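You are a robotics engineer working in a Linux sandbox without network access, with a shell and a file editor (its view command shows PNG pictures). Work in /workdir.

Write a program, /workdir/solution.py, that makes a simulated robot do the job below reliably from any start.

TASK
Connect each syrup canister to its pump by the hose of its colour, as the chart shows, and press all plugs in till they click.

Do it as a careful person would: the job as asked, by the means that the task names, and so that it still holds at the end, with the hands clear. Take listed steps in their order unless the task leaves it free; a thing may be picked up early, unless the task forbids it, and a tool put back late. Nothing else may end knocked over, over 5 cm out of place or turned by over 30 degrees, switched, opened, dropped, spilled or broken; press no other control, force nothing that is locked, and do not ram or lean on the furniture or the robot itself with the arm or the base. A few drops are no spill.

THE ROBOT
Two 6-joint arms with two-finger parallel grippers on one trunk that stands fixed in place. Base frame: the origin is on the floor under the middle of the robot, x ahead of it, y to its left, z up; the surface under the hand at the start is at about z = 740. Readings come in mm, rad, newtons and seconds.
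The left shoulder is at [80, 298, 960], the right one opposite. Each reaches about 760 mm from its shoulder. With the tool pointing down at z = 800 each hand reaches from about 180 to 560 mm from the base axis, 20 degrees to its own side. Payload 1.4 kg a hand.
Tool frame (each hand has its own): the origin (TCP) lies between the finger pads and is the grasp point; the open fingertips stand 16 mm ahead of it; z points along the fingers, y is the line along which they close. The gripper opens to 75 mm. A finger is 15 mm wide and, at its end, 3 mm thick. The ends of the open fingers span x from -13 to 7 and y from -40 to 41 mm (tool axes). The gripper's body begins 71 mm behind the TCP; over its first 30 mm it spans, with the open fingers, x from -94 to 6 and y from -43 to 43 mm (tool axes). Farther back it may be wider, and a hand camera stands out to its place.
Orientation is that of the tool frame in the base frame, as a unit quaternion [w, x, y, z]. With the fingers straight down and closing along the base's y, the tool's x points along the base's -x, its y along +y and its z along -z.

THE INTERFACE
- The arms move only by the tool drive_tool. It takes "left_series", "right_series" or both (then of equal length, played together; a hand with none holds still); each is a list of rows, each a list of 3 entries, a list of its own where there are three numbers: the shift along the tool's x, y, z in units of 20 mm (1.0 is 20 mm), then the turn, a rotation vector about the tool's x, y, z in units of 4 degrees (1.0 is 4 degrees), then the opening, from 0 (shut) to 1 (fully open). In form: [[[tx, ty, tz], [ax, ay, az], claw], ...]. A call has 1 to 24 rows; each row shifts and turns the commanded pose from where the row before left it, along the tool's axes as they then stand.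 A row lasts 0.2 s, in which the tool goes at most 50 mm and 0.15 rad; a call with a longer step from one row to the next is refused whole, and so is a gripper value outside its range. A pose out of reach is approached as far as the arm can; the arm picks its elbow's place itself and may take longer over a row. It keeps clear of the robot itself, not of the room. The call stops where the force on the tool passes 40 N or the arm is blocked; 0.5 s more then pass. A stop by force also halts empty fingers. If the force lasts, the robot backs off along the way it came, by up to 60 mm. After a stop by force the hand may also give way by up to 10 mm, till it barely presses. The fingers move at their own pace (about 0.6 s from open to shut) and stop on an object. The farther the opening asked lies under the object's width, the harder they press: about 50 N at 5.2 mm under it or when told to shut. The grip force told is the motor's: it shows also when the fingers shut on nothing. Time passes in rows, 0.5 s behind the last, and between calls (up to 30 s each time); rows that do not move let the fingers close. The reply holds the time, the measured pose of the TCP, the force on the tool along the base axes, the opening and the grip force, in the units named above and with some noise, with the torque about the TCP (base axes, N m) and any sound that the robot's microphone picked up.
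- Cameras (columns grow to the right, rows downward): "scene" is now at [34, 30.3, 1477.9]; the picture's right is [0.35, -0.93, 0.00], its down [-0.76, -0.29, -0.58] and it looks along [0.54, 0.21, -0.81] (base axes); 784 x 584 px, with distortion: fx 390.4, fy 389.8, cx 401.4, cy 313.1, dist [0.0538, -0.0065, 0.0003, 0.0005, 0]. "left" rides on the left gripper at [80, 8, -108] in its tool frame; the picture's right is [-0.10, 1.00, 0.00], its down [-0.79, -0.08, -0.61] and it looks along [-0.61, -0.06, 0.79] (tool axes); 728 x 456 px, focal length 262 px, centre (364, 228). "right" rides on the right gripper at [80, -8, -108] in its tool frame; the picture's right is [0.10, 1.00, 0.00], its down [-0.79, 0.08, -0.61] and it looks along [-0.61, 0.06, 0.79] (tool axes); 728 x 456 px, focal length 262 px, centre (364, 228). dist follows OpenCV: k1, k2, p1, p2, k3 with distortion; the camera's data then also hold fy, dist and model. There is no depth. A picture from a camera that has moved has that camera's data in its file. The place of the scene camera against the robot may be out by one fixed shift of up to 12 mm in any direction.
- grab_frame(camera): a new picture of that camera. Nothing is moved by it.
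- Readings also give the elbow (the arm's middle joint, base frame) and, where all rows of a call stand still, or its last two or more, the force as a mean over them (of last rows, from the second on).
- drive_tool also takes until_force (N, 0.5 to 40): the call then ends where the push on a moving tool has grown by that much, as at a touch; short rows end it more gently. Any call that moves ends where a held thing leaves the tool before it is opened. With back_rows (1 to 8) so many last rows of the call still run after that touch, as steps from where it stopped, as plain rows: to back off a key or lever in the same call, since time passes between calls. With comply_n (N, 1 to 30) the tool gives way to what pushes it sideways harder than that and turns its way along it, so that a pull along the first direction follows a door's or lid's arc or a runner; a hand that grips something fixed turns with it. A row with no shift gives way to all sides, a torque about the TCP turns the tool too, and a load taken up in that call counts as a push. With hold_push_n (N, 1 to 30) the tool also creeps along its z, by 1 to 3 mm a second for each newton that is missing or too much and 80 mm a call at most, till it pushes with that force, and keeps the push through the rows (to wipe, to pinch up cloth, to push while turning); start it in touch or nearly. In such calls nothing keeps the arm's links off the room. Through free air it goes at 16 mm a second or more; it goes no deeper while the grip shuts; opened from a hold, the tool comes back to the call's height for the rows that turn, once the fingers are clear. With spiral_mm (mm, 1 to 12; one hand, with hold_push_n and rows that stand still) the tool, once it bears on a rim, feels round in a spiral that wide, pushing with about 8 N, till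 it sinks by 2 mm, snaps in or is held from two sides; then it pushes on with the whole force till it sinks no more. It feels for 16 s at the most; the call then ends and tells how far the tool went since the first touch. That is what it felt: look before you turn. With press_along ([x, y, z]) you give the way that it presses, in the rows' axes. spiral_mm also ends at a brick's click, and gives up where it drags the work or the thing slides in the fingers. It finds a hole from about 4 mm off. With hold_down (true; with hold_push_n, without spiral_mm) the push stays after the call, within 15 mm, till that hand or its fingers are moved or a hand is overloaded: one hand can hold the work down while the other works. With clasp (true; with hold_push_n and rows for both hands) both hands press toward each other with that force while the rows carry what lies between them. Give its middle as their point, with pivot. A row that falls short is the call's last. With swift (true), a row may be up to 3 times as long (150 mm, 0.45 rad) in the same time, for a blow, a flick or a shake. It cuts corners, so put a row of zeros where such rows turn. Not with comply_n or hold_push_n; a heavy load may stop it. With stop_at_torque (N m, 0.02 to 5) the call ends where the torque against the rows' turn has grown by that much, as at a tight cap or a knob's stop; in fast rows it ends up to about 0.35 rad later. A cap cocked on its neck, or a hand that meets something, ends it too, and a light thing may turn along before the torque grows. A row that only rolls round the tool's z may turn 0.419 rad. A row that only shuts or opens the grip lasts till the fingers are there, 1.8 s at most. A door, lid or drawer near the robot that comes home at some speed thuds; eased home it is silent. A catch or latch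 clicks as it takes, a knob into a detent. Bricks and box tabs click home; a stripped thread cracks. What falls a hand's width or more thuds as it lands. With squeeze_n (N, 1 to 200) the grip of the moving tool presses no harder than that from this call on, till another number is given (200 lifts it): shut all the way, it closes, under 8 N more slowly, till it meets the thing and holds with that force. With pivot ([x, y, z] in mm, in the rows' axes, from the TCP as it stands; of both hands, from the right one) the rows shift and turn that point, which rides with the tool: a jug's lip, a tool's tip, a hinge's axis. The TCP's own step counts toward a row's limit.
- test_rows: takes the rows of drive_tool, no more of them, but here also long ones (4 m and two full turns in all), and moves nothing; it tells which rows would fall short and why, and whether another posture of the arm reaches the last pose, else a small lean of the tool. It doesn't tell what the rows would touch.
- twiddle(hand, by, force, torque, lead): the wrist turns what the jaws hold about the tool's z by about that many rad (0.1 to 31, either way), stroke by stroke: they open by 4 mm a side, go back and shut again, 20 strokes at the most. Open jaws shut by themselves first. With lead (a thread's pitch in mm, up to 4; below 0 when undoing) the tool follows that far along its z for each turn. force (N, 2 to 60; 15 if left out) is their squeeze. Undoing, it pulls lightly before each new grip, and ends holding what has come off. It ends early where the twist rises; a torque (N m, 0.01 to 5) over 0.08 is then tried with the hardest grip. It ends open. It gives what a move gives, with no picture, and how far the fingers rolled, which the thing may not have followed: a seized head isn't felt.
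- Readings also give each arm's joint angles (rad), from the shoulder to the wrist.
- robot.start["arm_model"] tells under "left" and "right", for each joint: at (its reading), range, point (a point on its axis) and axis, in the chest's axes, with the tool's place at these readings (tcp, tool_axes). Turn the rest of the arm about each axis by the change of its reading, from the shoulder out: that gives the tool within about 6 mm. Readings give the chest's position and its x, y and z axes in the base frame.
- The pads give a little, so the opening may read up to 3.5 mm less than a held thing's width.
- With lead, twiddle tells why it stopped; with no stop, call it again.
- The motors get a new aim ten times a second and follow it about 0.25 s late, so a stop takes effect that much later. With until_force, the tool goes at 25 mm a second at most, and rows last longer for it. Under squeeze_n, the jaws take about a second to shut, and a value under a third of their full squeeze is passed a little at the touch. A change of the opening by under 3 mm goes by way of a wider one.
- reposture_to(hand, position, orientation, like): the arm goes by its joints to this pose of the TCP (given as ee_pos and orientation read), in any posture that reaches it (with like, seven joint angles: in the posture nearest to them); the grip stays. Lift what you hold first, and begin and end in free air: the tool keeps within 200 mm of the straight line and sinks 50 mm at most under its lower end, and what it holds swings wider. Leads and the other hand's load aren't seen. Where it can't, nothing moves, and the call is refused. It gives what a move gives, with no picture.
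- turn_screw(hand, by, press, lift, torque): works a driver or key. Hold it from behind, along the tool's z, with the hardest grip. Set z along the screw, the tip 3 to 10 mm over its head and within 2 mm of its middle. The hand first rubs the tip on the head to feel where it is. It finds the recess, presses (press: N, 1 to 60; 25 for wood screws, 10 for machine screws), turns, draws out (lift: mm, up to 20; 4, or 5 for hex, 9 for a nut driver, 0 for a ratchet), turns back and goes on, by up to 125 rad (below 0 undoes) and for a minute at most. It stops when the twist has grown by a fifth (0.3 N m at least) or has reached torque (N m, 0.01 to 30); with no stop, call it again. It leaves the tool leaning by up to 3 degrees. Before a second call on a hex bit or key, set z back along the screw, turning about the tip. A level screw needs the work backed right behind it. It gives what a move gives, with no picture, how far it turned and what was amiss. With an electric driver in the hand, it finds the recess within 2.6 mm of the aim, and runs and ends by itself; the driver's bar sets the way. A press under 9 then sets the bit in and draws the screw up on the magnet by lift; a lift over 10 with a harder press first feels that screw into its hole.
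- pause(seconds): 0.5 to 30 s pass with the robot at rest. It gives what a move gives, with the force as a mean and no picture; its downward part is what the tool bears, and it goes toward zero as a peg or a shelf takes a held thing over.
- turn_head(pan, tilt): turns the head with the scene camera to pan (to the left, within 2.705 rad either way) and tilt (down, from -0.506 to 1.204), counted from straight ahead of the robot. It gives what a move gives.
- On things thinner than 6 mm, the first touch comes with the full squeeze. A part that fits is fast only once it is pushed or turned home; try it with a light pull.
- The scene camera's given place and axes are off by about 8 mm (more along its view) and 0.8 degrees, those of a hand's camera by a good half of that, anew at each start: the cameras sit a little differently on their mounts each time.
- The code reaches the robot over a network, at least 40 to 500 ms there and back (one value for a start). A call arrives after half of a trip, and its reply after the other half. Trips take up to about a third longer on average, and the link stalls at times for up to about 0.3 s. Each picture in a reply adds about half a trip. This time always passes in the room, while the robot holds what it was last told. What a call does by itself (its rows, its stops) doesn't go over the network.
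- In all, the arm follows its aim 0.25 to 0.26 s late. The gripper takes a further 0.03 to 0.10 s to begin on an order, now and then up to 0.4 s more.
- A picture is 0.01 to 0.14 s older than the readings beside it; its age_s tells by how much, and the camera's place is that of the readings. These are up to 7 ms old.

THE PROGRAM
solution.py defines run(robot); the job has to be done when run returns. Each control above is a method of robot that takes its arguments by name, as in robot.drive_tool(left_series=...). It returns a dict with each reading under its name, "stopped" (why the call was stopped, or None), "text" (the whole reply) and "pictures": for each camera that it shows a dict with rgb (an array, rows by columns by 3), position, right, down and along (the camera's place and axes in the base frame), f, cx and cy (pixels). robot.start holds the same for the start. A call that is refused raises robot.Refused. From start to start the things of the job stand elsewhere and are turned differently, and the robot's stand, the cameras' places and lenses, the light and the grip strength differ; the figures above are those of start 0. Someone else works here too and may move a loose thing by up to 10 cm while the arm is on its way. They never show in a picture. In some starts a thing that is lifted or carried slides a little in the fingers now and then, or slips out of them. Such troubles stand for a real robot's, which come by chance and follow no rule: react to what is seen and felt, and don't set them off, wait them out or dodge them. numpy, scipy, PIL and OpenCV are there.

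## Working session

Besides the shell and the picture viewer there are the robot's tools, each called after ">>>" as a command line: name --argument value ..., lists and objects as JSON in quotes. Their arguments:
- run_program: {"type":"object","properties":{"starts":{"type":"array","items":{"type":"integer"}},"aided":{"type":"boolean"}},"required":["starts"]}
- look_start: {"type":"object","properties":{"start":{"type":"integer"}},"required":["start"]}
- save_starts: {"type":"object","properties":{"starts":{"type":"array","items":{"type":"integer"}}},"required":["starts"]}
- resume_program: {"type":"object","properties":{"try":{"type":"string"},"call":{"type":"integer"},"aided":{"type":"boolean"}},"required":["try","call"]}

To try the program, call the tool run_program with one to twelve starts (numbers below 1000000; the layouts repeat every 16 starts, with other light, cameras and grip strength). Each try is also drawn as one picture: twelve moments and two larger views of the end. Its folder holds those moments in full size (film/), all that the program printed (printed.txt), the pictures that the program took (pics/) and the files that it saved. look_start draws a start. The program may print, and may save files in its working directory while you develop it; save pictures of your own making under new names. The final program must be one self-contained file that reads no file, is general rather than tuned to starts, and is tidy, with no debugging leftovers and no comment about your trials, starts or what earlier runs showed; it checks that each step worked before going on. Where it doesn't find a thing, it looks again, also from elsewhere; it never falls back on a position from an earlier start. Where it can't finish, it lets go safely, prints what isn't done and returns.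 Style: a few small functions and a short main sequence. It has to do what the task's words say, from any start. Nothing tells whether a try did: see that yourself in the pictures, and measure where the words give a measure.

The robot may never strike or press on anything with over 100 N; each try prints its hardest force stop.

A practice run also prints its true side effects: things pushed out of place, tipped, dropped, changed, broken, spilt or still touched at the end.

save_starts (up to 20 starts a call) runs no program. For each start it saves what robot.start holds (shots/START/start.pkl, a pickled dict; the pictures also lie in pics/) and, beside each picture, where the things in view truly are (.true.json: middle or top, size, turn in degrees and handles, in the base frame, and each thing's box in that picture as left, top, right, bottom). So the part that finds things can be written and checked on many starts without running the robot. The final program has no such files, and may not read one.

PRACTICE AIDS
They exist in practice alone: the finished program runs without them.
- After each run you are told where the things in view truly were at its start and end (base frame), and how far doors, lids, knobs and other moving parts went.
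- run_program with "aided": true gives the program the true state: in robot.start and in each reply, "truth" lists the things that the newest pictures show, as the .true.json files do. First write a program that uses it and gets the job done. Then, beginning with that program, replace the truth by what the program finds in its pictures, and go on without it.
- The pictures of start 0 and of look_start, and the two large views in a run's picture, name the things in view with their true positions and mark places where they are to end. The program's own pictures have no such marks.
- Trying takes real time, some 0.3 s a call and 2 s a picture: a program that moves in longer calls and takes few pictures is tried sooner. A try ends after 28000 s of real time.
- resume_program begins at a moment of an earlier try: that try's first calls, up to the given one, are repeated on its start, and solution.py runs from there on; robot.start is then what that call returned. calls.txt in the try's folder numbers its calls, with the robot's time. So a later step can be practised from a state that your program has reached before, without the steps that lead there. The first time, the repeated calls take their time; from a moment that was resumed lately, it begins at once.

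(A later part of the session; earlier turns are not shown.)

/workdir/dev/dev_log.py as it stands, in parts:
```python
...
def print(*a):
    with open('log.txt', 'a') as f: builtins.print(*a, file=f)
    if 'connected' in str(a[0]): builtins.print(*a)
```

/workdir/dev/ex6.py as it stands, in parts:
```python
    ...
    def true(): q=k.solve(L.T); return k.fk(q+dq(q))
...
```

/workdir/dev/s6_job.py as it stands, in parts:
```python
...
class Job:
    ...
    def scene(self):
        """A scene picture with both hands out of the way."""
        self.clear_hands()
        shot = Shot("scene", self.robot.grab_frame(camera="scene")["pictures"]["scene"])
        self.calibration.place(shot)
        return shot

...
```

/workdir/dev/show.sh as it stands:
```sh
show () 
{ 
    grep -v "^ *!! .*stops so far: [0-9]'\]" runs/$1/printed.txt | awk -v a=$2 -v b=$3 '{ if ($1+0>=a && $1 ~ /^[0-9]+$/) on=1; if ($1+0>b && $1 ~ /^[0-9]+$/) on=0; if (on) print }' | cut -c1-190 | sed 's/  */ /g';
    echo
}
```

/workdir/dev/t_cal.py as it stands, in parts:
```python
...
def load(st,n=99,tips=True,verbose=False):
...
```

>>> run_program --starts '[19,21,23,24,26,18]' --aided true

```text
start 19: the program ran to its end; ended at 803 s after 394 calls; force stops 0; side effects: none; picture: runs/024_start19/film.png
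truly, at the start (base frame, mm): yellow hose middle [431.0, 612.0, 743.0]; yellow hose plug middle [291.0, 569.0, 746.0], turned -88.0 degrees; yellow hose plug middle [575.0, 578.0, 746.0], turned -88.0 degrees; orange hose middle [384.0, -161.0, 744.0]; orange hose plug middle [248.0, -105.0, 746.0], turned -97.0 degrees; orange hose plug middle [528.0, -136.0, 748.0], turned -94.0 degrees; green hose middle [355.0, 29.0, 743.0]; green hose plug middle [235.0, 116.0, 746.0], turned -110.0 degrees; green hose plug middle [502.0, 16.0, 746.0], turned -110.0 degrees; red hose middle [447.0, 695.0, 743.0]; red hose plug middle [299.0, 686.0, 746.0], turned -102.0 degrees; red hose plug middle [578.0, 628.0, 746.0], turned -102.0 degrees; blue hose middle [377.0, 481.0, 743.0]; blue hose plug middle [248.0, 409.0, 746.0], turned -76.0 degrees; blue hose plug middle [525.0, 478.0, 746.0], turned -76.0 degrees; purple hose middle [437.0, -127.0, 745.0]
truly, at the end (base frame, mm): yellow hose middle [480.0, 368.0, 880.0]; yellow hose plug middle [405.0, 298.0, 808.0], turned -53.0 degrees; yellow hose plug middle [495.0, 410.0, 873.0], turned -158.0 degrees; orange hose middle [482.0, 415.0, 896.0]; orange hose plug middle [495.0, 354.0, 874.0], turned 33.0 degrees; orange hose plug middle [405.0, 410.0, 808.0], turned 112.0 degrees; green hose middle [484.0, 234.0, 888.0]; green hose plug middle [405.0, 186.0, 808.0], turned -52.0 degrees; green hose plug middle [495.0, 298.0, 873.0], turned 46.0 degrees; red hose middle [492.0, 318.0, 883.0]; red hose plug middle [405.0, 354.0, 808.0], turned -83.0 degrees; red hose plug middle [495.0, 242.0, 873.0], turned -155.0 degrees; blue hose middle [470.0, 184.0, 885.0]; blue hose plug middle [405.0, 130.0, 808.0], turned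 -67.0 degrees; blue hose plug middle [495.0, 186.0, 873.0], turned -156.0 degrees; purple hose middle [491.0, 199.0, 887.0]
all six hoses are connected, and all plugs have clicked

start 21: the program ran to its end; ended at 1656 s after 660 calls; force stops 1, the hardest at 40 N; side effects: none; picture: runs/024_start21/film.png
truly, at the start (base frame, mm): yellow hose middle [318.0, 426.0, 743.0]; yellow hose plug middle [176.0, 386.0, 746.0], turned -90.0 degrees; yellow hose plug middle [462.0, 389.0, 746.0], turned -90.0 degrees; orange hose middle [405.0, -350.0, 743.0]; orange hose plug middle [261.0, -316.0, 746.0], turned -88.0 degrees; orange hose plug middle [545.0, -305.0, 746.0], turned -88.0 degrees; green hose middle [454.0, -214.0, 743.0]; green hose plug middle [306.0, -211.0, 746.0], turned -76.0 degrees; green hose plug middle [582.0, -141.0, 746.0], turned -76.0 degrees; red hose middle [395.0, 495.0, 743.0]; red hose plug middle [250.0, 465.0, 746.0], turned -93.0 degrees; red hose plug middle [535.0, 447.0, 746.0], turned -93.0 degrees; blue hose middle [336.0, 377.0, 743.0]; blue hose plug middle [198.0, 325.0, 746.0], turned -85.0 degrees; blue hose plug middle [482.0, 352.0, 746.0], turned -85.0 degrees; purple hose middle [379.0, -224.0, 750.0]
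truly, at the end (base frame, mm): yellow hose middle [306.0, 335.0, 744.0]; yellow hose plug middle [338.0, 481.0, 746.0], turned 150.0 degrees; yellow hose plug middle [216.0, 217.0, 747.0], turned 165.0 degrees; orange hose middle [133.0, 388.0, 699.0]; orange hose plug middle [219.0, 331.0, 767.0], turned 150.0 degrees; green hose middle [296.0, -112.0, 799.0]; green hose plug middle [355.0, -14.0, 808.0], turned -105.0 degrees; green hose plug middle [233.0, -151.0, 748.0], turned -3.0 degrees; red hose middle [412.0, 80.0, 884.0]; red hose plug middle [355.0, 154.0, 808.0], turned -38.0 degrees; red hose plug middle [445.0, 42.0, 873.0], turned 168.0 degrees; blue hose middle [303.0, -277.0, 748.0]; blue hose plug middle [379.0, -356.0, 749.0], turned -30.0 degrees; blue hose plug middle [253.0, -143.0, 747.0], turned 32.0 degrees; purple hose middle [440.0, -11.0, 886.0]; purple hose plug middle [355.0, 42.0, 808.0], turned -35.0 degrees
not connected: yellow, orange, green, blue

start 23: the program ran to its end; ended at 813 s after 392 calls; force stops 0; side effects: none; picture: runs/024_start23/film.png
truly, at the start (base frame, mm): yellow hose middle [450.0, 579.0, 743.0]; yellow hose plug middle [306.0, 545.0, 746.0], turned -92.0 degrees; yellow hose plug middle [591.0, 535.0, 746.0], turned -92.0 degrees; orange hose middle [535.0, -207.0, 743.0]; orange hose plug middle [387.0, -213.0, 746.0], turned -72.0 degrees; orange hose plug middle [659.0, -127.0, 746.0], turned -72.0 degrees; green hose middle [538.0, -60.0, 745.0]; green hose plug middle [408.0, 10.0, 747.0], turned -103.0 degrees; green hose plug middle [685.0, -55.0, 746.0], turned -103.0 degrees; red hose middle [548.0, 659.0, 743.0]; red hose plug middle [401.0, 644.0, 746.0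], turned -100.0 degrees; red hose plug middle [682.0, 597.0, 746.0], turned -100.0 degrees; blue hose middle [436.0, 468.0, 743.0]; blue hose plug middle [290.0, 443.0, 746.0], turned -96.0 degrees; blue hose plug middle [574.0, 415.0, 746.0], turned -96.0 degrees; purple hose middle [451.0, -35.0, 743.0]
truly, at the end (base frame, mm): yellow hose middle [540.0, 301.0, 887.0]; yellow hose plug middle [455.0, 248.0, 808.0], turned -69.0 degrees; yellow hose plug middle [545.0, 360.0, 873.0], turned -153.0 degrees; orange hose middle [520.0, 302.0, 879.0]; orange hose plug middle [455.0, 360.0, 808.0], turned -97.0 degrees; orange hose plug middle [546.0, 304.0, 873.0], turned 22.0 degrees; green hose middle [517.0, 183.0, 892.0]; green hose plug middle [455.0, 136.0, 808.0], turned -79.0 degrees; green hose plug middle [545.0, 248.0, 873.0], turned 57.0 degrees; red hose middle [517.0, 262.0, 902.0]; red hose plug middle [455.0, 304.0, 808.0], turned -74.0 degrees; red hose plug middle [545.0, 192.0, 873.0], turned -158.0 degrees; blue hose middle [541.0, 116.0, 885.0]; blue hose plug middle [455.0, 80.0, 808.0], turned -68.0 degrees; blue hose plug middle [545.0, 136.0, 873.0], turned -130.0 degrees; purple hose middle [495.0, 115.0, 876.0]
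all six hoses are connected, and all plugs have clicked

start 24: the program ran to its end; ended at 810 s after 412 calls; force stops 0; side effects: none; picture: runs/024_start24/film.png
truly, at the start (base frame, mm): yellow hose middle [425.0, 362.0, 743.0]; yellow hose plug middle [280.0, 338.0, 746.0], turned -96.0 degrees; yellow hose plug middle [563.0, 308.0, 746.0], turned -96.0 degrees; orange hose middle [393.0, -410.0, 743.0]; orange hose plug middle [245.0, -412.0, 746.0], turned -74.0 degrees; orange hose plug middle [519.0, -334.0, 746.0], turned -74.0 degrees; green hose middle [525.0, -246.0, 745.0]; green hose plug middle [395.0, -179.0, 747.0], turned -101.0 degrees; green hose plug middle [671.0, -233.0, 746.0], turned -101.0 degrees; red hose middle [450.0, 472.0, 743.0]; red hose plug middle [304.0, 447.0, 746.0], turned -96.0 degrees; red hose plug middle [588.0, 419.0, 746.0], turned -96.0 degrees; blue hose middle [358.0, 263.0, 743.0]; blue hose plug middle [224.0, 202.0, 746.0], turned -81.0 degrees; blue hose plug middle [505.0, 248.0, 746.0], turned -81.0 degrees; purple hose middle [401.0, -185.0, 743.0]
truly, at the end (base frame, mm): yellow hose middle [486.0, 113.0, 885.0]; yellow hose plug middle [405.0, 48.0, 808.0], turned -67.0 degrees; yellow hose plug middle [495.0, 160.0, 873.0], turned -139.0 degrees; orange hose middle [485.0, 131.0, 883.0]; orange hose plug middle [405.0, 160.0, 808.0], turned -66.0 degrees; orange hose plug middle [494.0, 104.0, 873.0], turned 84.0 degrees; green hose middle [486.0, -12.0, 877.0]; green hose plug middle [405.0, -64.0, 809.0], turned -67.0 degrees; green hose plug middle [495.0, 48.0, 873.0], turned 28.0 degrees; red hose middle [473.0, 63.0, 898.0]; red hose plug middle [405.0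, 104.0, 808.0], turned -67.0 degrees; red hose plug middle [496.0, -8.0, 873.0], turned -172.0 degrees; blue hose middle [479.0, -68.0, 881.0]; blue hose plug middle [405.0, -120.0, 808.0], turned -67.0 degrees; blue hose plug middle [495.0, -64.0, 873.0], turned -152.0 degrees; purple hose middle [483.0, -69.0, 883.0]
all six hoses are connected, and all plugs have clicked

start 26: the program ran to its end; ended at 1088 s after 490 calls; force stops 0; side effects: none; picture: runs/024_start26/film.png
truly, at the start (base frame, mm): yellow hose middle [502.0, 533.0, 743.0]; yellow hose plug middle [384.0, 444.0, 746.0], turned -70.0 degrees; yellow hose plug middle [648.0, 551.0, 746.0], turned -69.0 degrees; orange hose middle [556.0, -179.0, 743.0]; orange hose plug middle [408.0, -186.0, 746.0], turned -72.0 degrees; orange hose plug middle [678.0, -96.0, 746.0], turned -72.0 degrees; green hose middle [413.0, -4.0, 743.0]; green hose plug middle [268.0, 26.0, 746.0], turned -87.0 degrees; green hose plug middle [553.0, 43.0, 746.0], turned -87.0 degrees; red hose middle [437.0, 703.0, 743.0]; red hose plug middle [312.0, 624.0, 746.0], turned -73.0 degrees; red hose plug middle [584.0, 707.0, 746.0], turned -73.0 degrees; blue hose middle [418.0, 571.0, 745.0]; blue hose plug middle [280.0, 536.0, 746.0], turned -89.0 degrees; purple hose middle [446.0, -67.0, 743.0]; purple hose plug middle [299.0, -49.0, 746.0], turned -82.0 degrees
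truly, at the end (base frame, mm): yellow hose middle [515.0, 321.0, 905.0]; yellow hose plug middle [545.0, 410.0, 873.0], turned 158.0 degrees; yellow hose plug middle [455.0, 298.0, 808.0], turned 143.0 degrees; orange hose middle [503.0, 339.0, 884.0]; orange hose plug middle [455.0, 410.0, 808.0], turned -98.0 degrees; orange hose plug middle [545.0, 354.0, 873.0], turned -13.0 degrees; green hose middle [541.0, 222.0, 883.0]; green hose plug middle [455.0, 186.0, 808.0], turned -67.0 degrees; green hose plug middle [545.0, 298.0, 873.0], turned 23.0 degrees; red hose middle [516.0, 326.0, 890.0]; red hose plug middle [455.0, 354.0, 808.0], turned -73.0 degrees; red hose plug middle [545.0, 242.0, 873.0], turned -147.0 degrees; blue hose middle [517.0, 190.0, 876.0]; blue hose plug middle [455.0, 130.0, 808.0], turned -52.0 degrees; blue hose plug middle [545.0, 186.0, 873.0], turned -161.0 degrees; purple hose middle [510.0, 164.0, 874.0]
all six hoses are connected, and all plugs have clicked

start 18: the program ran to its end; ended at 883 s after 391 calls; force stops 0; side effects: none; picture: runs/024_start18/film.png
truly, at the start (base frame, mm): yellow hose middle [465.0, 329.0, 743.0]; yellow hose plug middle [318.0, 324.0, 746.0], turned -104.0 degrees; orange hose middle [407.0, -320.0, 743.0]; orange hose plug middle [259.0, -332.0, 746.0], turned -70.0 degrees; orange hose plug middle [527.0, -235.0, 746.0], turned -70.0 degrees; green hose middle [454.0, -183.0, 743.0]; green hose plug middle [325.0, -110.0, 746.0], turned -105.0 degrees; green hose plug middle [602.0, -180.0, 746.0], turned -104.0 degrees; red hose middle [380.0, 489.0, 744.0]; red hose plug middle [236.0, 441.0, 746.0], turned -88.0 degrees; red hose plug middle [530.0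, 475.0, 748.0], turned -72.0 degrees; blue hose middle [443.0, 447.0, 745.0]; blue hose plug middle [312.0, 389.0, 747.0], turned -78.0 degrees; purple hose middle [530.0, -187.0, 749.0]; purple hose plug middle [381.0, -151.0, 752.0], turned -89.0 degrees; purple hose plug middle [672.0, -156.0, 746.0], turned -94.0 degrees
truly, at the end (base frame, mm): yellow hose middle [483.0, 214.0, 885.0]; yellow hose plug middle [405.0, 148.0, 808.0], turned -58.0 degrees; yellow hose plug middle [495.0, 260.0, 873.0], turned -157.0 degrees; orange hose middle [492.0, 239.0, 888.0]; orange hose plug middle [405.0, 260.0, 808.0], turned -52.0 degrees; orange hose plug middle [495.0, 204.0, 873.0], turned 21.0 degrees; green hose middle [462.0, 74.0, 896.0]; green hose plug middle [405.0, 36.0, 808.0], turned -68.0 degrees; green hose plug middle [495.0, 148.0, 873.0], turned 19.0 degrees; red hose middle [471.0, 163.0, 899.0]; red hose plug middle [405.0, 204.0, 808.0], turned -66.0 degrees; red hose plug middle [495.0, 92.0, 873.0], turned -173.0 degrees; blue hose middle [493.0, 8.0, 878.0]; blue hose plug middle [405.0, -20.0, 808.0], turned -66.0 degrees; blue hose plug middle [495.0, 36.0, 873.0], turned -180.0 degrees; purple hose middle [448.0, 13.0, 871.0]
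all six hoses are connected, and all plugs have clicked
```

```bash
cd /workdir; python3 dev/ev.py 024 | grep -v "probes [1-4] F[0-9]* OK$"
```

```text
===== 024_start18
567s p239 purple 11 AGAIN Plug([ 319. -151. 759.7] yaw -110 dip 62 q 0.85) 0.219379 [ 318 -152 759] yaw -110 dip 62 q 0.86 direct right a60 1.0 g 0.0 roll 0 dir 46 o12.5 h255 m2 out-0.25 probes 5 F9 OK
 -> all six hoses are connected, and all plugs have clicked
===== 024_start19
277s p127 purple 11 AGAIN Plug([416.3 -21.4 755.6] yaw -98 dip 51 q 0.79) 0.6406393954 [415 -22 755] yaw -96 dip 50 q 0.85 direct left a65 2.6 g 0.6 roll 29 dir 0 o11.7 h144 m2 out1.0 probes 5 F9 OK
 -> all six hoses are connected, and all plugs have clicked
===== 024_start21
 -> !! drive_tool None ["right hand out of reach, approached as far as the arm can: row 3 (row 3: the arm would meet the robot's body; short by 5.0 mm and 0.017 rad)"]
 -> the right arm was stopped: right hand out of reach, approached as far as the arm can: row 3 (row 3: the arm would meet the robot's body; short by 5.0 mm and 0.017 rad)
128s p50 purple 3 [ 237 -147 746] yaw 161 dip 2 q 0.88 direct right a55 0.3 g 0.2 roll -0 dir 29 o12.0 h63 m9 out-1.25 STRAIGHTEN [11.23 -2.49 5.61] probes 9 F11 OK
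359s p157 green 8 [ 541 -198 753] yaw -51 dip 37 q 0.81 direct right a65 2.4 g 0.4 roll 20 dir -1 o12.0 h172 m3 out9.75  -> the plug does not click
 -> there is no place to lay the plug down
 UNPLUG green 4 Plan(STAGE left a55 cost 1.4 g 0.1 open 26 roll 0 s  -> !! drive_tool None ['heard: pop']
566s p241 orange 7  -> the left hand cannot take the orange plug as it lies
589s p247 orange 7 UNPLUG orange 0 Plan(STAGE right a60 cost 1.4 g 0.1 open 26 roll 0  -> !! drive_tool None ["right hand out of reach, approached as far as the arm can: row 3 (row 3: the arm would meet the robot's body; short by 8.0 mm and 0.0 rad)"]
 -> the right arm was stopped: right hand out of reach, approached as far as the arm can: row 3 (row 3: the arm would meet the robot's body; short by 8.0 mm and 0.0 rad)
 UNPLUG orange 0 Plan(STAGE left a55 cost 1.4 g 0.1 open 26 roll 0 s  -> !! drive_tool None ['heard: pop']
782s p312 blue 10  -> the right hand cannot take the blue plug as it lies
 UNPLUG blue 5 Plan(STAGE right a55 cost 1.4 g 0.1 open 26 roll 0 s  -> !! drive_tool None ['heard: pop']
1026s p417 yellow 2  -> !! drive_tool stopped in row 1 (left hand): the force on the tool passed its limit at 40 N (the readings are from after the stop); the commanded pose is now the measured 
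 -> the left arm was stopped: stopped in row 1 (left hand): the force on the tool passed its limit at 40 N (the readings are from after the stop); the commanded pose is now t
1064s p435 blue 5 [ 408 -220 745] yaw -16 dip -0 q 0.88 direct right a70 5.1 g 4.0 roll 0 dir -16 o12.1  -> the right arm finds no free way
 -> the blue plug is laid down again
1116s p454 blue 5 [ 206 -201 747] yaw 130 dip -3 q 0.88 direct right a70 1.0 g 0.0 roll -0 dir -16 o12.1  -> the right arm finds no free way
 -> the blue plug is laid down again
1162s p472 green 4  -> no green plug lies where one was expected
1183s p477 yellow 2  -> the left hand cannot take the yellow plug as it lies
1208s p482 blue 5 [ 206 -170 746] yaw 131 dip 2 q 0.86 direct right a70 1.0 g 0.0 roll 0 dir -16 o11.9  -> the right arm finds no free way
 -> the blue plug is laid down again
1257s p500 orange 0 [204 264 746] yaw -117 dip -2 q 0.88 direct left a75 1.1 g 0.0 roll 0 dir 29 o11.7  -> the left arm finds no free way
 -> the orange plug is laid down again
1309s p520 blue 5 [ 206 -202 747 ] yaw 131 dip -2 q 0.87 direct right a70 1.0 g 0.0 roll 0 dir -16 o12.2  -> the right arm finds no free way
 -> the blue plug is laid down again
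1363s p540 yellow 2 [455 398 746] yaw 5 dip -2 q 0.83 STAGE left a-60 6.7 g 0.0  roll 0  dir 89 o12.1 
1408s p559 yellow 2 [251 440 746] yaw 72 dip 5 q 0.85 direct left a70 2.3 g 1.3 roll 0 dir -1 o11.8  -> the left arm finds no free way
 -> the yellow plug is laid down again
1451s p578 yellow 2 [215 216 747 ] yaw -113 dip 5 q 0.86 direct left a70 1.0 g 0.0 roll 0 dir -1 o12.2  -> the left arm finds no free way
 -> the yellow plug is laid down again
1490s p595 yellow 2 [238 252 746] yaw -106 dip -2 q 0.85 direct left a70 1.0 g 0.0 roll -0 dir -1 o12.9  -> the left arm finds no free way
 -> the yellow plug is laid down again
1598s p642 green 8  -> no green plug lies where one was expected
1633s p654 green 8  -> the left hand cannot take the green plug as it lies
 -> not connected: yellow, orange, green, blue
===== 024_start23
557s p267 orange 0 [ 384 -210   741] yaw -163 dip 0 q 0.84 STAGE right a90 6.1 g 0.0  roll 0  dir -157 o12.0 
 -> all six hoses are connected, and all plugs have clicked
===== 024_start24
357s p172 blue 10 AGAIN Plug([324.5 138.3 750.3] yaw 145 dip 36 q 0.62) 0.3485113946 [322 134 753] yaw 117 dip 51 q 0.90 direct right a60 1.8 g 1.0 roll -15 dir 30 o12.7 h192 m3 out-2.25 probes 6 F13 OK
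516s p258 orange 7  -> the right hand cannot take the orange plug as it lies
602s p304 purple 3 [289 -91 742] yaw 153 dip -3 q 0.88 STAGE right a-90 5.9 g 0.3  roll 0  dir 135 o11.9 
 -> all six hoses are connected, and all plugs have clicked
===== 024_start26
485s p226 orange 0 [ 402  -181  743] yaw -162 dip 3 q 0.83 STAGE right a90 5.6 g 0.0  roll -0  dir -157 o11.7 
 UNPLUG blue 5 Plan(STAGE left a55 cost 1.1 g 0.0 open 26 roll 0 s 0  -> !! drive_tool None ['heard: pop']
911s p410 yellow 2  AGAIN Plug([624.8 557.8 741.6] yaw 19 dip -2 q 0.78) 0.69004002572 [623  556 742] yaw 19 dip -2 q 0.82 STAGE left a-60 6.6 g 0.0  roll 0  dir -89 o12.1 
 -> all six hoses are connected, and all plugs have clicked
```

View /workdir/runs/024_start21/film.png

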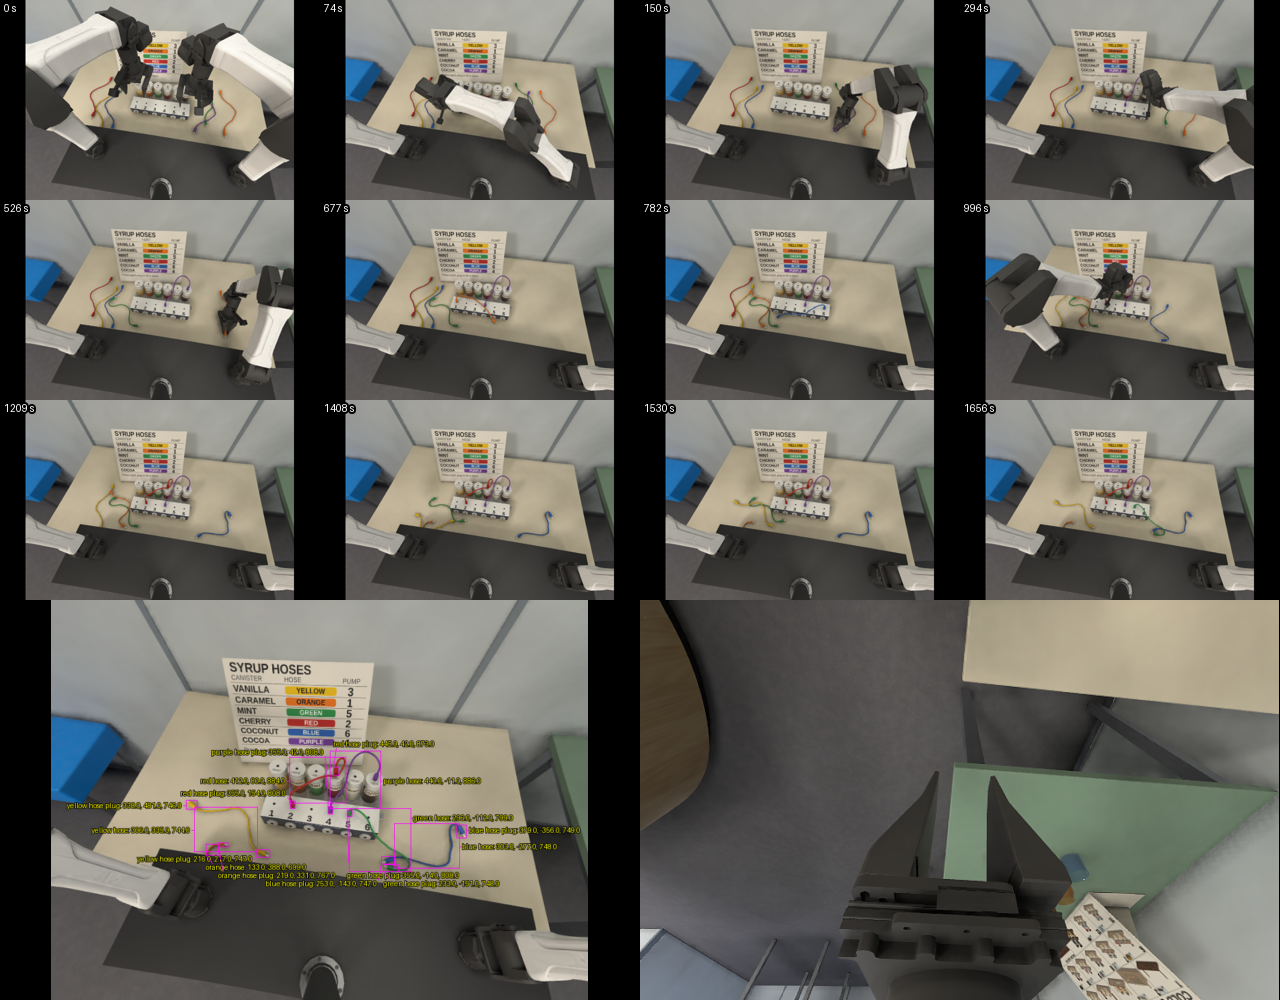

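```bash
cd /workdir; source dev/show.sh; show 024_start21 280 600 | grep -v "candidate\|press [0-9]* " | cut -c1-170
```

```text
 294 c129 p115 regrip [1.9 0.33 7.24] 12.6
 !! drive_tool None ['heard: snap']
 299 c132 p115 SEATED purple 11
 308 c136 p136 survey {3: 'purple', 11: 'purple'} set()
 308 c136 p136 CHOSEN green 4 Plan(direct right a55 cost 0.8 g 0.5 open 22 roll -0 s 0.3 goal [343. -16.] dir 44)
 truth right [([306.0, -212.0, 746.0], -75.0, 90), ([582.0, -141.0, 746.0], -76.0, 90)]
 317 c138 p138 side view Plug([ 289.7 -210.5 746. ] yaw -171 dip 1 q 0.89) Plug([ 289.7 -210.7 746.1] yaw -168 dip -1 q 0.87)
 317 c138 p138 revised Plan(direct right a55 cost 1.0 g 0.7 open 22 roll 0 s 0.3 goal [343. -16.] dir 44)
 truth right [([306.0, -212.0, 746.0], -75.0, 90), ([582.0, -141.0, 746.0], -76.0, 90)]
 321 c140 p140 top view Plug([ 289.5 -210.8 746.1] yaw -168 dip -1 q 0.87)
 321 c140 p140 revised Plan(direct right a55 cost 1.0 g 0.7 open 22 roll 0 s 0.3 goal [343. -16.] dir 44)
 326 c143 p140 down [-0.79 0.14 -0.3 ]
 327 c144 p140 shut 11.9 [-0.5 -0.01 0.22]
 329 c145 p140 landing -1 [-116. -99. 225.] 18.3
 truth right [([353.0, -17.0, 854.0], -22.0, 1), ([542.0, -177.0, 759.0], -176.0, 29)]
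 339 c148 p148 hover [ 2 13 14 15 4 5] [0.19 0.22 0.19] -0.5
 343 c150 p148 probe [2. 0.] [ 0.68 0.37 -7.29]
 !! drive_tool None ['heard: snap']
 349 c153 p148 SEATED green 4
 truth scene [([355.0, -14.0, 808.0], -22.0, 1), ([558.0, -193.0, 756.0], -173.0, 46)]
 359 c157 p157 survey {3: 'purple', 11: 'purple', 4: 'green'} set()
 359 c157 p157 CHOSEN green 8 Plan(direct right a65 cost 9.6 g 7.6 open 26 roll 25 s 0.0 goal [436. 95.] dir -1)
 truth right [([355.0, -14.0, 808.0], -22.0, 1), ([558.0, -193.0, 756.0], -173.0, 46)]
 366 c159 p159 side view Plug([ 538.5 -201.9 753.5] yaw -62 dip 35 q 0.89) Plug([ 540.3 -199.1 752.3] yaw -63 dip 31 q 0.78)
 366 c159 p159 revised Plan(direct right a65 cost 2.0 g 0.0 open 40 roll -0 s 0.0 goal [436. 95.] dir -1)
 truth right [([355.0, -14.0, 808.0], -22.0, 1), ([558.0, -193.0, 756.0], -173.0, 46)]
 373 c161 p161 top view Plug([ 541.3 -197.1 753.1] yaw -50 dip 36 q 0.79)
 373 c161 p161 revised Plan(direct right a65 cost 2.4 g 0.4 open 40 roll 20 s 0.0 goal [436. 95.] dir -1)
 truth right [([355.0, -14.0, 808.0], -22.0, 1), ([558.0, -193.0, 756.0], -173.0, 46)]
 377 c163 p163 top view Plug([ 541. -198.5 753.3] yaw -51 dip 37 q 0.81)
 377 c163 p163 revised Plan(direct right a65 cost 2.4 g 0.4 open 40 roll 20 s 0.0 goal [436. 95.] dir -1)
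 383 c167 p163 down [1.27 0.42 0.02]
 384 c168 p163 shut 12.0 [ 1.2 0.43 -0.8 ]
 386 c169 p163 landing 1 [ 32. -232. 104.] 18.7
 truth right [([355.0, -14.0, 808.0], -22.0, 1), ([451.0, 95.0, 921.0], 70.0, 11)]
 394 c172 p172 hover [6 8 9] [-0.44 0.28 -0.27] 9.75
 398 c174 p172 probe [2. 0.] [ 4.53 1.68 -10.99]
the plug does not click
 413 c183 p172 pull 0 20.516681398757328 12.0 [-1.2, -2.5, -0.6]
there is no place to lay the plug down
 truth scene [([355.0, -14.0, 808.0], -22.0, 1), ([524.0, 80.0, 807.0], -135.0, 91)]
 424 c188 p188 survey {3: 'purple', 11: 'purple', 4: 'green'} set()
 truth left [([355.0, -14.0, 808.0], -22.0, 1), ([524.0, 80.0, 807.0], -135.0, 91)]
 truth right [([355.0, -14.0, 808.0], -22.0, 1), ([524.0, 80.0, 807.0], -135.0, 91)]
 448 c196 p194 UNPLUG green 4 Plan(STAGE left a55 cost 1.4 g 0.1 open 26 roll 0 s 0.6 goal [211. 189.] dir -113)
 466 c204 p194 gripped 12.6
 468 c205 p194 pull 0 1.3339226434189868 12.6 [1.6, 3.2, -7.5]
 !! drive_tool None ['heard: pop']
 469 c206 p194 pull 6 41.662886016240236 12.6 [0.3, 1.6, -2.3]
 481 c209 p194 landing 0 [ 52. 122. 290.] 9.2
 truth scene [([226.0, 189.0, 747.0], 4.0, 86), ([382.0, 380.0, 748.0], -123.0, 82)]
 499 c216 p216 survey {3: 'purple', 11: 'purple'} set()
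 499 c216 p216 CHOSEN orange 0 Plan(direct right a55 cost 0.5 g 0.4 open 22 roll 0 s 0.1 goal [346. 207.] dir 29)
 truth right [([260.0, -317.0, 746.0], -89.0, 90), ([545.0, -305.0, 746.0], -88.0, 90)]
 518 c218 p218 side view Plug([ 240.6 -312.2 746.2] yaw 177 dip 1 q 0.89) Plug([ 240.2 -312.6 746.5] yaw 179 dip -1 q 0.86)
 518 c218 p218 revised Plan(direct right a55 cost 0.9 g 0.7 open 22 roll -0 s 0.1 goal [346. 207.] dir 29)
 truth right [([260.0, -317.0, 746.0], -89.0, 90), ([545.0, -305.0, 746.0], -88.0, 90)]
 521 c220 p220 top view Plug([ 240.3 -314.6 747.6] yaw 180 dip -3 q 0.87)
 521 c220 p220 revised Plan(direct right a55 cost 1.1 g 0.9 open 22 roll 0 s 0.1 goal [346. 207.] dir 29)
 528 c225 p220 down [-0.11 -0.33 1.19]
 530 c226 p220 shut 12.1 [-0.32 -1.25 1.16]
 532 c227 p220 landing -1 [-116. -99. 225.] 25.3
 truth right [([351.0, 207.0, 849.0], -39.0, 1), ([293.0, -19.0, 760.0], 78.0, 23)]
 542 c230 p230 hover [2 0 1] [0.75 0.58 0.31] 1.25
 546 c232 p230 probe [2. 0.] [ 1.1 -2.21 -10.42]
 !! drive_tool None ['heard: snap']
 554 c236 p230 SEATED orange 0
 truth scene [([355.0, 210.0, 808.0], -38.0, 0), ([284.0, -27.0, 761.0], 53.0, 34)]
 566 c241 p241 survey {3: 'purple', 11: 'purple', 0: 'orange'} set()
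 566 c241 p241 CHOSEN orange 7 Plan(direct left a60 cost 3.1 g 2.6 open 30 roll -25 s 0.0 goal [436. 151.] dir -1)
 truth left [([355.0, 210.0, 808.0], -38.0, 0), ([284.0, -27.0, 761.0], 53.0, 34)]
 577 c244 p244 side view Plug([279.6 -30.7 755.7] yaw -134 dip 43 q 0.83) Plug([278.7 -30.4 756.6] yaw -126 dip 47 q 0.82)
 577 c244 p244 revised None
the left hand cannot take the orange plug as it lies
 truth scene [([355.0, 210.0, 808.0], -38.0, 0), ([284.0, -27.0, 761.0], 53.0, 34)]
 589 c247 p247 survey {3: 'purple', 11: 'purple', 0: 'orange'} set()
 589 c247 p247 CHOSEN orange 7 Plan(STAGE left a-90 cost 16.5 g 5.2 open 34 roll 0 s 0.0 goal [234. 89.] dir -91)
 truth left [([355.0, 210.0, 808.0], -38.0, 0), ([284.0, -27.0, 761.0], 53.0, 34)]
```

```bash
cd /workdir; python3 - <<'E'
import json,glob
for st in range(16):
    for f in glob.glob(f'shots/{st}/pics/*scene.true.json'):
        t=json.load(open(f))
        t=t if isinstance(t,list) else t.get('things',t)
        print(st,[(x['name'],x.get('centre')) for x in t if 'hose' not in x['name']][:3])
E
cat dev/t_plan.py | head -40; cat dev/p.py
```

```text
0 []
1 []
2 []
3 []
4 []
5 []
6 []
7 []
8 []
9 []
10 []
11 []
12 []
13 []
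14 []
15 []
from t_vis import *
from s4_planning import *
JOB=[('green',4,8),('red',1,9),('orange',0,7),('blue',5,10),('yellow',2,6),('purple',3,11)]
def world(st):
    start=pickle.load(open(f'../shots/{st}/start.pkl','rb')); c=Calibration(start); sc=Shot('scene',start['pictures']['scene'])
    c.begin(find_doser(sc)); c.learn(sc); room=Room(c); room.map_out(sc); room.sort_colours(sc)
    for col in HUES:
        v,u=np.nonzero(sc.colours[col]>.5); room.hoses[col]=sc.on_plane(np.c_[u,v],c.table+3)
    return c,sc,room
# montage of the program's pictures by the log's p-number: p.py COLS run:pic:pic run:pic ...
import sys,glob,os,cv2,numpy as np
cols=int(sys.argv[1]); ims=[]
for arg in sys.argv[2:]:
    run,*pics=arg.split(':'); d=f'/workdir/runs/{run}'
    calls=[l.split() for l in open(d+'/calls.txt')]; grabs=[int(c[0]) for c in calls if len(c)>3 and c[3]=='grab_frame']
    files=[f for f in sorted(glob.glob(d+'/pics/*.png'),key=lambda f:int(os.path.basename(f).split('_')[0])) if not os.path.basename(f).startswith('000')]
    m=dict(zip(grabs,files))
    for n in pics:
        f=m[int(n)] if n!='e' else [f for f in files if 'scene' in f][-1]; im=cv2.imread(f)
        if 'scene' in f: im=cv2.resize(im[205:433,215:579],(728,456),interpolation=cv2.INTER_CUBIC)
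        cv2.putText(im,run[4:]+' '+n,(5,20),0,.7,(255,0,255),2); ims.append(im)
ims+= [ims[0]*0]*(-len(ims)%cols)
m=np.vstack([np.hstack(ims[i:i+cols]) for i in range(0,len(ims),cols)])
if cols>2: m=cv2.resize(m,None,fx=2.4/cols,fy=2.4/cols,interpolation=cv2.INTER_AREA)
cv2.imwrite('/tmp/m.png',m)
```

```bash
cd /workdir; source dev/show.sh; show 024_start21 394 415 | cut -c1-150;  show 024_start21 589 1060 | grep -v "candidate\|press [0-9]* \|truth left\|truth right\|pull\|view" | cut -c1-150; python3 dev/p.py 2 024_start21:157:163:172:188:241:244
```

```text
 394 c172 p172 hover [6 8 9] [-0.44 0.28 -0.27] 9.75
 398 c174 p172 probe [2. 0.] [ 4.53 1.68 -10.99]
 401 c175 p172 press 5 [0.28 1.73 9.38] [0.5, 0.3, 5.5] False
 402 c176 p172 press 9 [1.32 2.88 9.37] [-0.2, 1.4, 9.1] False
 404 c177 p172 press 11 [0.38 1.84 9.84] [-2.4, 0.0, 12.0] False
 405 c178 p172 press 13 [0.82 2.21 9.72] [-3.6, 1.2, 13.1] False
 406 c179 p172 press 16 [ 2.21 3.3 10.4 ] [-8.3, -3.8, 14.6] False
 408 c180 p172 press 19 [ 5.08 3.29 10.63] [-9.0, -1.2, 17.3] False
the plug does not click
 413 c183 p172 pull 0 20.516681398757328 12.0 [-1.2, -2.5, -0.6]
there is no place to lay the plug down
 truth scene [([355.0, -14.0, 808.0], -22.0, 1), ([524.0, 80.0, 807.0], -135.0, 91)]

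 589 c247 p247 survey {3: 'purple', 11: 'purple', 0: 'orange'} set()
 589 c247 p247 CHOSEN orange 7 Plan(STAGE left a-90 cost 16.5 g 5.2 open 34 roll 0 s 0.0 goal [234. 89.] dir -91)
 602 c250 p250 revised None
the left hand cannot take the orange plug as it lies
 truth scene [([355.0, 210.0, 808.0], -38.0, 0), ([284.0, -27.0, 761.0], 53.0, 34)]
 616 c254 p254 survey {3: 'purple', 11: 'purple', 0: 'orange'} set()
 647 c262 p260 UNPLUG orange 0 Plan(STAGE right a60 cost 1.4 g 0.1 open 26 roll 0 s 0.1 goal [ 206. -200.] dir 134)
 !! drive_tool None ["right hand out of reach, approached as far as the arm can: row 3 (row 3: the arm would meet the robot's body; short by 8.0 mm an
the right arm was stopped: right hand out of reach, approached as far as the arm can: row 3 (row 3: the arm would meet the robot's body; short by 8.0 
 truth scene [([355.0, 210.0, 808.0], -38.0, 0), ([284.0, -27.0, 761.0], 53.0, 34)]
 676 c270 p270 survey {3: 'purple', 11: 'purple', 0: 'orange'} set()
 676 c270 p270 UNPLUG orange 0 Plan(STAGE left a55 cost 1.4 g 0.1 open 26 roll 0 s 0.6 goal [237. 279.] dir -113)
 693 c277 p270 gripped 11.8
 !! drive_tool None ['heard: pop']
 706 c281 p270 landing 0 [ 52. 122. 290.] 10.3
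 truth scene [([231.0, 281.0, 747.0], -37.0, 90), ([427.0, 396.0, 747.0], -38.0, 86)]
 724 c288 p288 survey {3: 'purple', 11: 'purple'} set()
 724 c288 p288 CHOSEN blue 5 Plan(direct left a55 cost 0.6 g 0.4 open 22 roll 0 s 0.2 goal [342. -72.] dir 29)
 737 c290 p290 revised Plan(direct left a55 cost 0.9 g 0.7 open 22 roll 0 s 0.2 goal [342. -72.] dir 29)
 740 c292 p292 revised Plan(direct left a55 cost 0.9 g 0.7 open 22 roll 0 s 0.2 goal [342. -72.] dir 29)
 745 c295 p292 down [-0.46 0.62 1.16]
 746 c296 p292 shut 12.0 [-0.99 0.14 1.49]
 748 c297 p292 landing 1 [-114. 102. 225.] 25.6
 758 c300 p300 hover [ 2 4 15 14 13 5] [-0.17 -0.38 0.04] 2.5
 762 c302 p300 probe [2. 0.] [ 2.33 0.4 -9.42]
 !! drive_tool None ['heard: snap']
 770 c307 p300 SEATED blue 5
 truth scene [([355.0, -70.0, 808.0], -36.0, 1), ([280.0, 193.0, 756.0], 109.0, 44)]
 782 c312 p312 survey {3: 'purple', 11: 'purple', 5: 'blue'} set()
 782 c312 p312 CHOSEN blue 10 Plan(STAGE right a-75 cost 19.0 g 7.2 open 30 roll -25 s 0.0 goal [234. 49.] dir 89)
 794 c315 p315 revised None
the right hand cannot take the blue plug as it lies
 truth scene [([355.0, -70.0, 808.0], -36.0, 1), ([280.0, 193.0, 756.0], 109.0, 44)]
 807 c319 p319 survey {3: 'purple', 11: 'purple', 5: 'blue'} set()
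 841 c329 p326 UNPLUG blue 5 Plan(STAGE right a55 cost 1.4 g 0.1 open 26 roll 0 s 0.6 goal [ 206. -201.] dir 134)
 856 c335 p326 gripped 12.6
 !! drive_tool None ['heard: pop']
 871 c340 p326 landing 0 [ 92. -95. 290.] 10.3
 truth scene [([202.0, -193.0, 753.0], -131.0, 56), ([426.0, -219.0, 746.0], -105.0, 90)]
 890 c347 p347 survey {3: 'purple', 11: 'purple'} set()
 890 c347 p347 CHOSEN red 1 Plan(direct left a55 cost 0.6 g 0.5 open 22 roll 0 s 0.1 goal [345. 151.] dir 29)
 900 c349 p349 revised Plan(direct left a55 cost 0.6 g 0.4 open 22 roll -0 s 0.1 goal [345. 151.] dir 29)
 906 c351 p351 revised Plan(direct left a55 cost 0.5 g 0.4 open 22 roll 0 s 0.1 goal [345. 151.] dir 29)
 914 c357 p351 down [ 0.83 -0.04 1.13]
 915 c358 p351 shut 12.0 [0.73 0.16 1.23]
 917 c359 p351 landing 1 [-129. 83. 225.] 11.3
 927 c362 p362 hover [2 1 0] [-0.24 -0.54 -0.17] 0.0
 931 c364 p362 probe [2. 0.] [ 1.36 0.01 -8.78]
 !! drive_tool None ['heard: snap']
 936 c367 p362 SEATED red 1
 truth scene [([355.0, 155.0, 808.0], -38.0, 2), ([244.0, 388.0, 758.0], 132.0, 33)]
 944 c371 p371 survey {3: 'purple', 11: 'purple', 1: 'red'} set()
 944 c371 p371 CHOSEN red 9 Plan(direct left a55 cost 0.8 g 0.6 open 22 roll 0 s 0.2 goal [434. 38.] dir -31)
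 949 c373 p373 revised Plan(direct left a55 cost 0.4 g 0.2 open 40 roll 10 s 0.2 goal [434. 38.] dir -31)
 956 c375 p375 revised Plan(direct left a55 cost 0.4 g 0.2 open 40 roll 10 s 0.2 goal [434. 38.] dir -31)
 961 c378 p375 down [ 0.51 0.71 -1.55]
 962 c379 p375 shut 12.3 [-1.13 -0.58 -2.17]
 964 c380 p375 landing -1 [-144. 232. 104.] 7.7
 969 c382 p382 hover [ 8 9 10] [ 0.28 0.47 -0.11] 4.25
 973 c384 p382 probe [2. 0.] [ 0.98 -0.62 -10.38]
 994 c398 p382 regrip [0.17 0.61 7.33] 11.8
 1012 c411 p382 regrip [ 1.42 -0.54 6.35] 11.9
 !! drive_tool None ['heard: snap']
 1016 c413 p382 SEATED red 9
 truth scene [([355.0, 154.0, 808.0], -38.0, 1), ([445.0, 42.0, 873.0], 168.0, 1)]
 1026 c417 p417 survey {3: 'purple', 11: 'purple', 1: 'red', 9: 'red'} set()
 1026 c417 p417 CHOSEN yellow 2 Plan(direct left a55 cost 0.8 g 0.5 open 22 roll 0 s 0.3 goal [344. 95.] dir 29)
 1037 c419 p419 revised Plan(direct left a60 cost 6.0 g 5.2 open 26 roll -25 s 0.3 goal [344. 95.] dir 29)
 1042 c421 p421 revised Plan(direct left a60 cost 5.7 g 4.9 open 26 roll -25 s 0.3 goal [344. 95.] dir 29)
 1053 c429 p421 down [0.06 0.77 2.65]
 !! drive_tool stopped in row 1 (left hand): the force on the tool passed its limit at 40 N (the readings are from after the stop); the commanded pose
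the left arm was stopped: stopped in row 1 (left hand): the force on the tool passed its limit at 40 N (the readings are from after the stop); the com
 truth scene [([175.0, 391.0, 746.0], -93.0, 90), ([474.0, 420.0, 746.0], -77.0, 90)]
```

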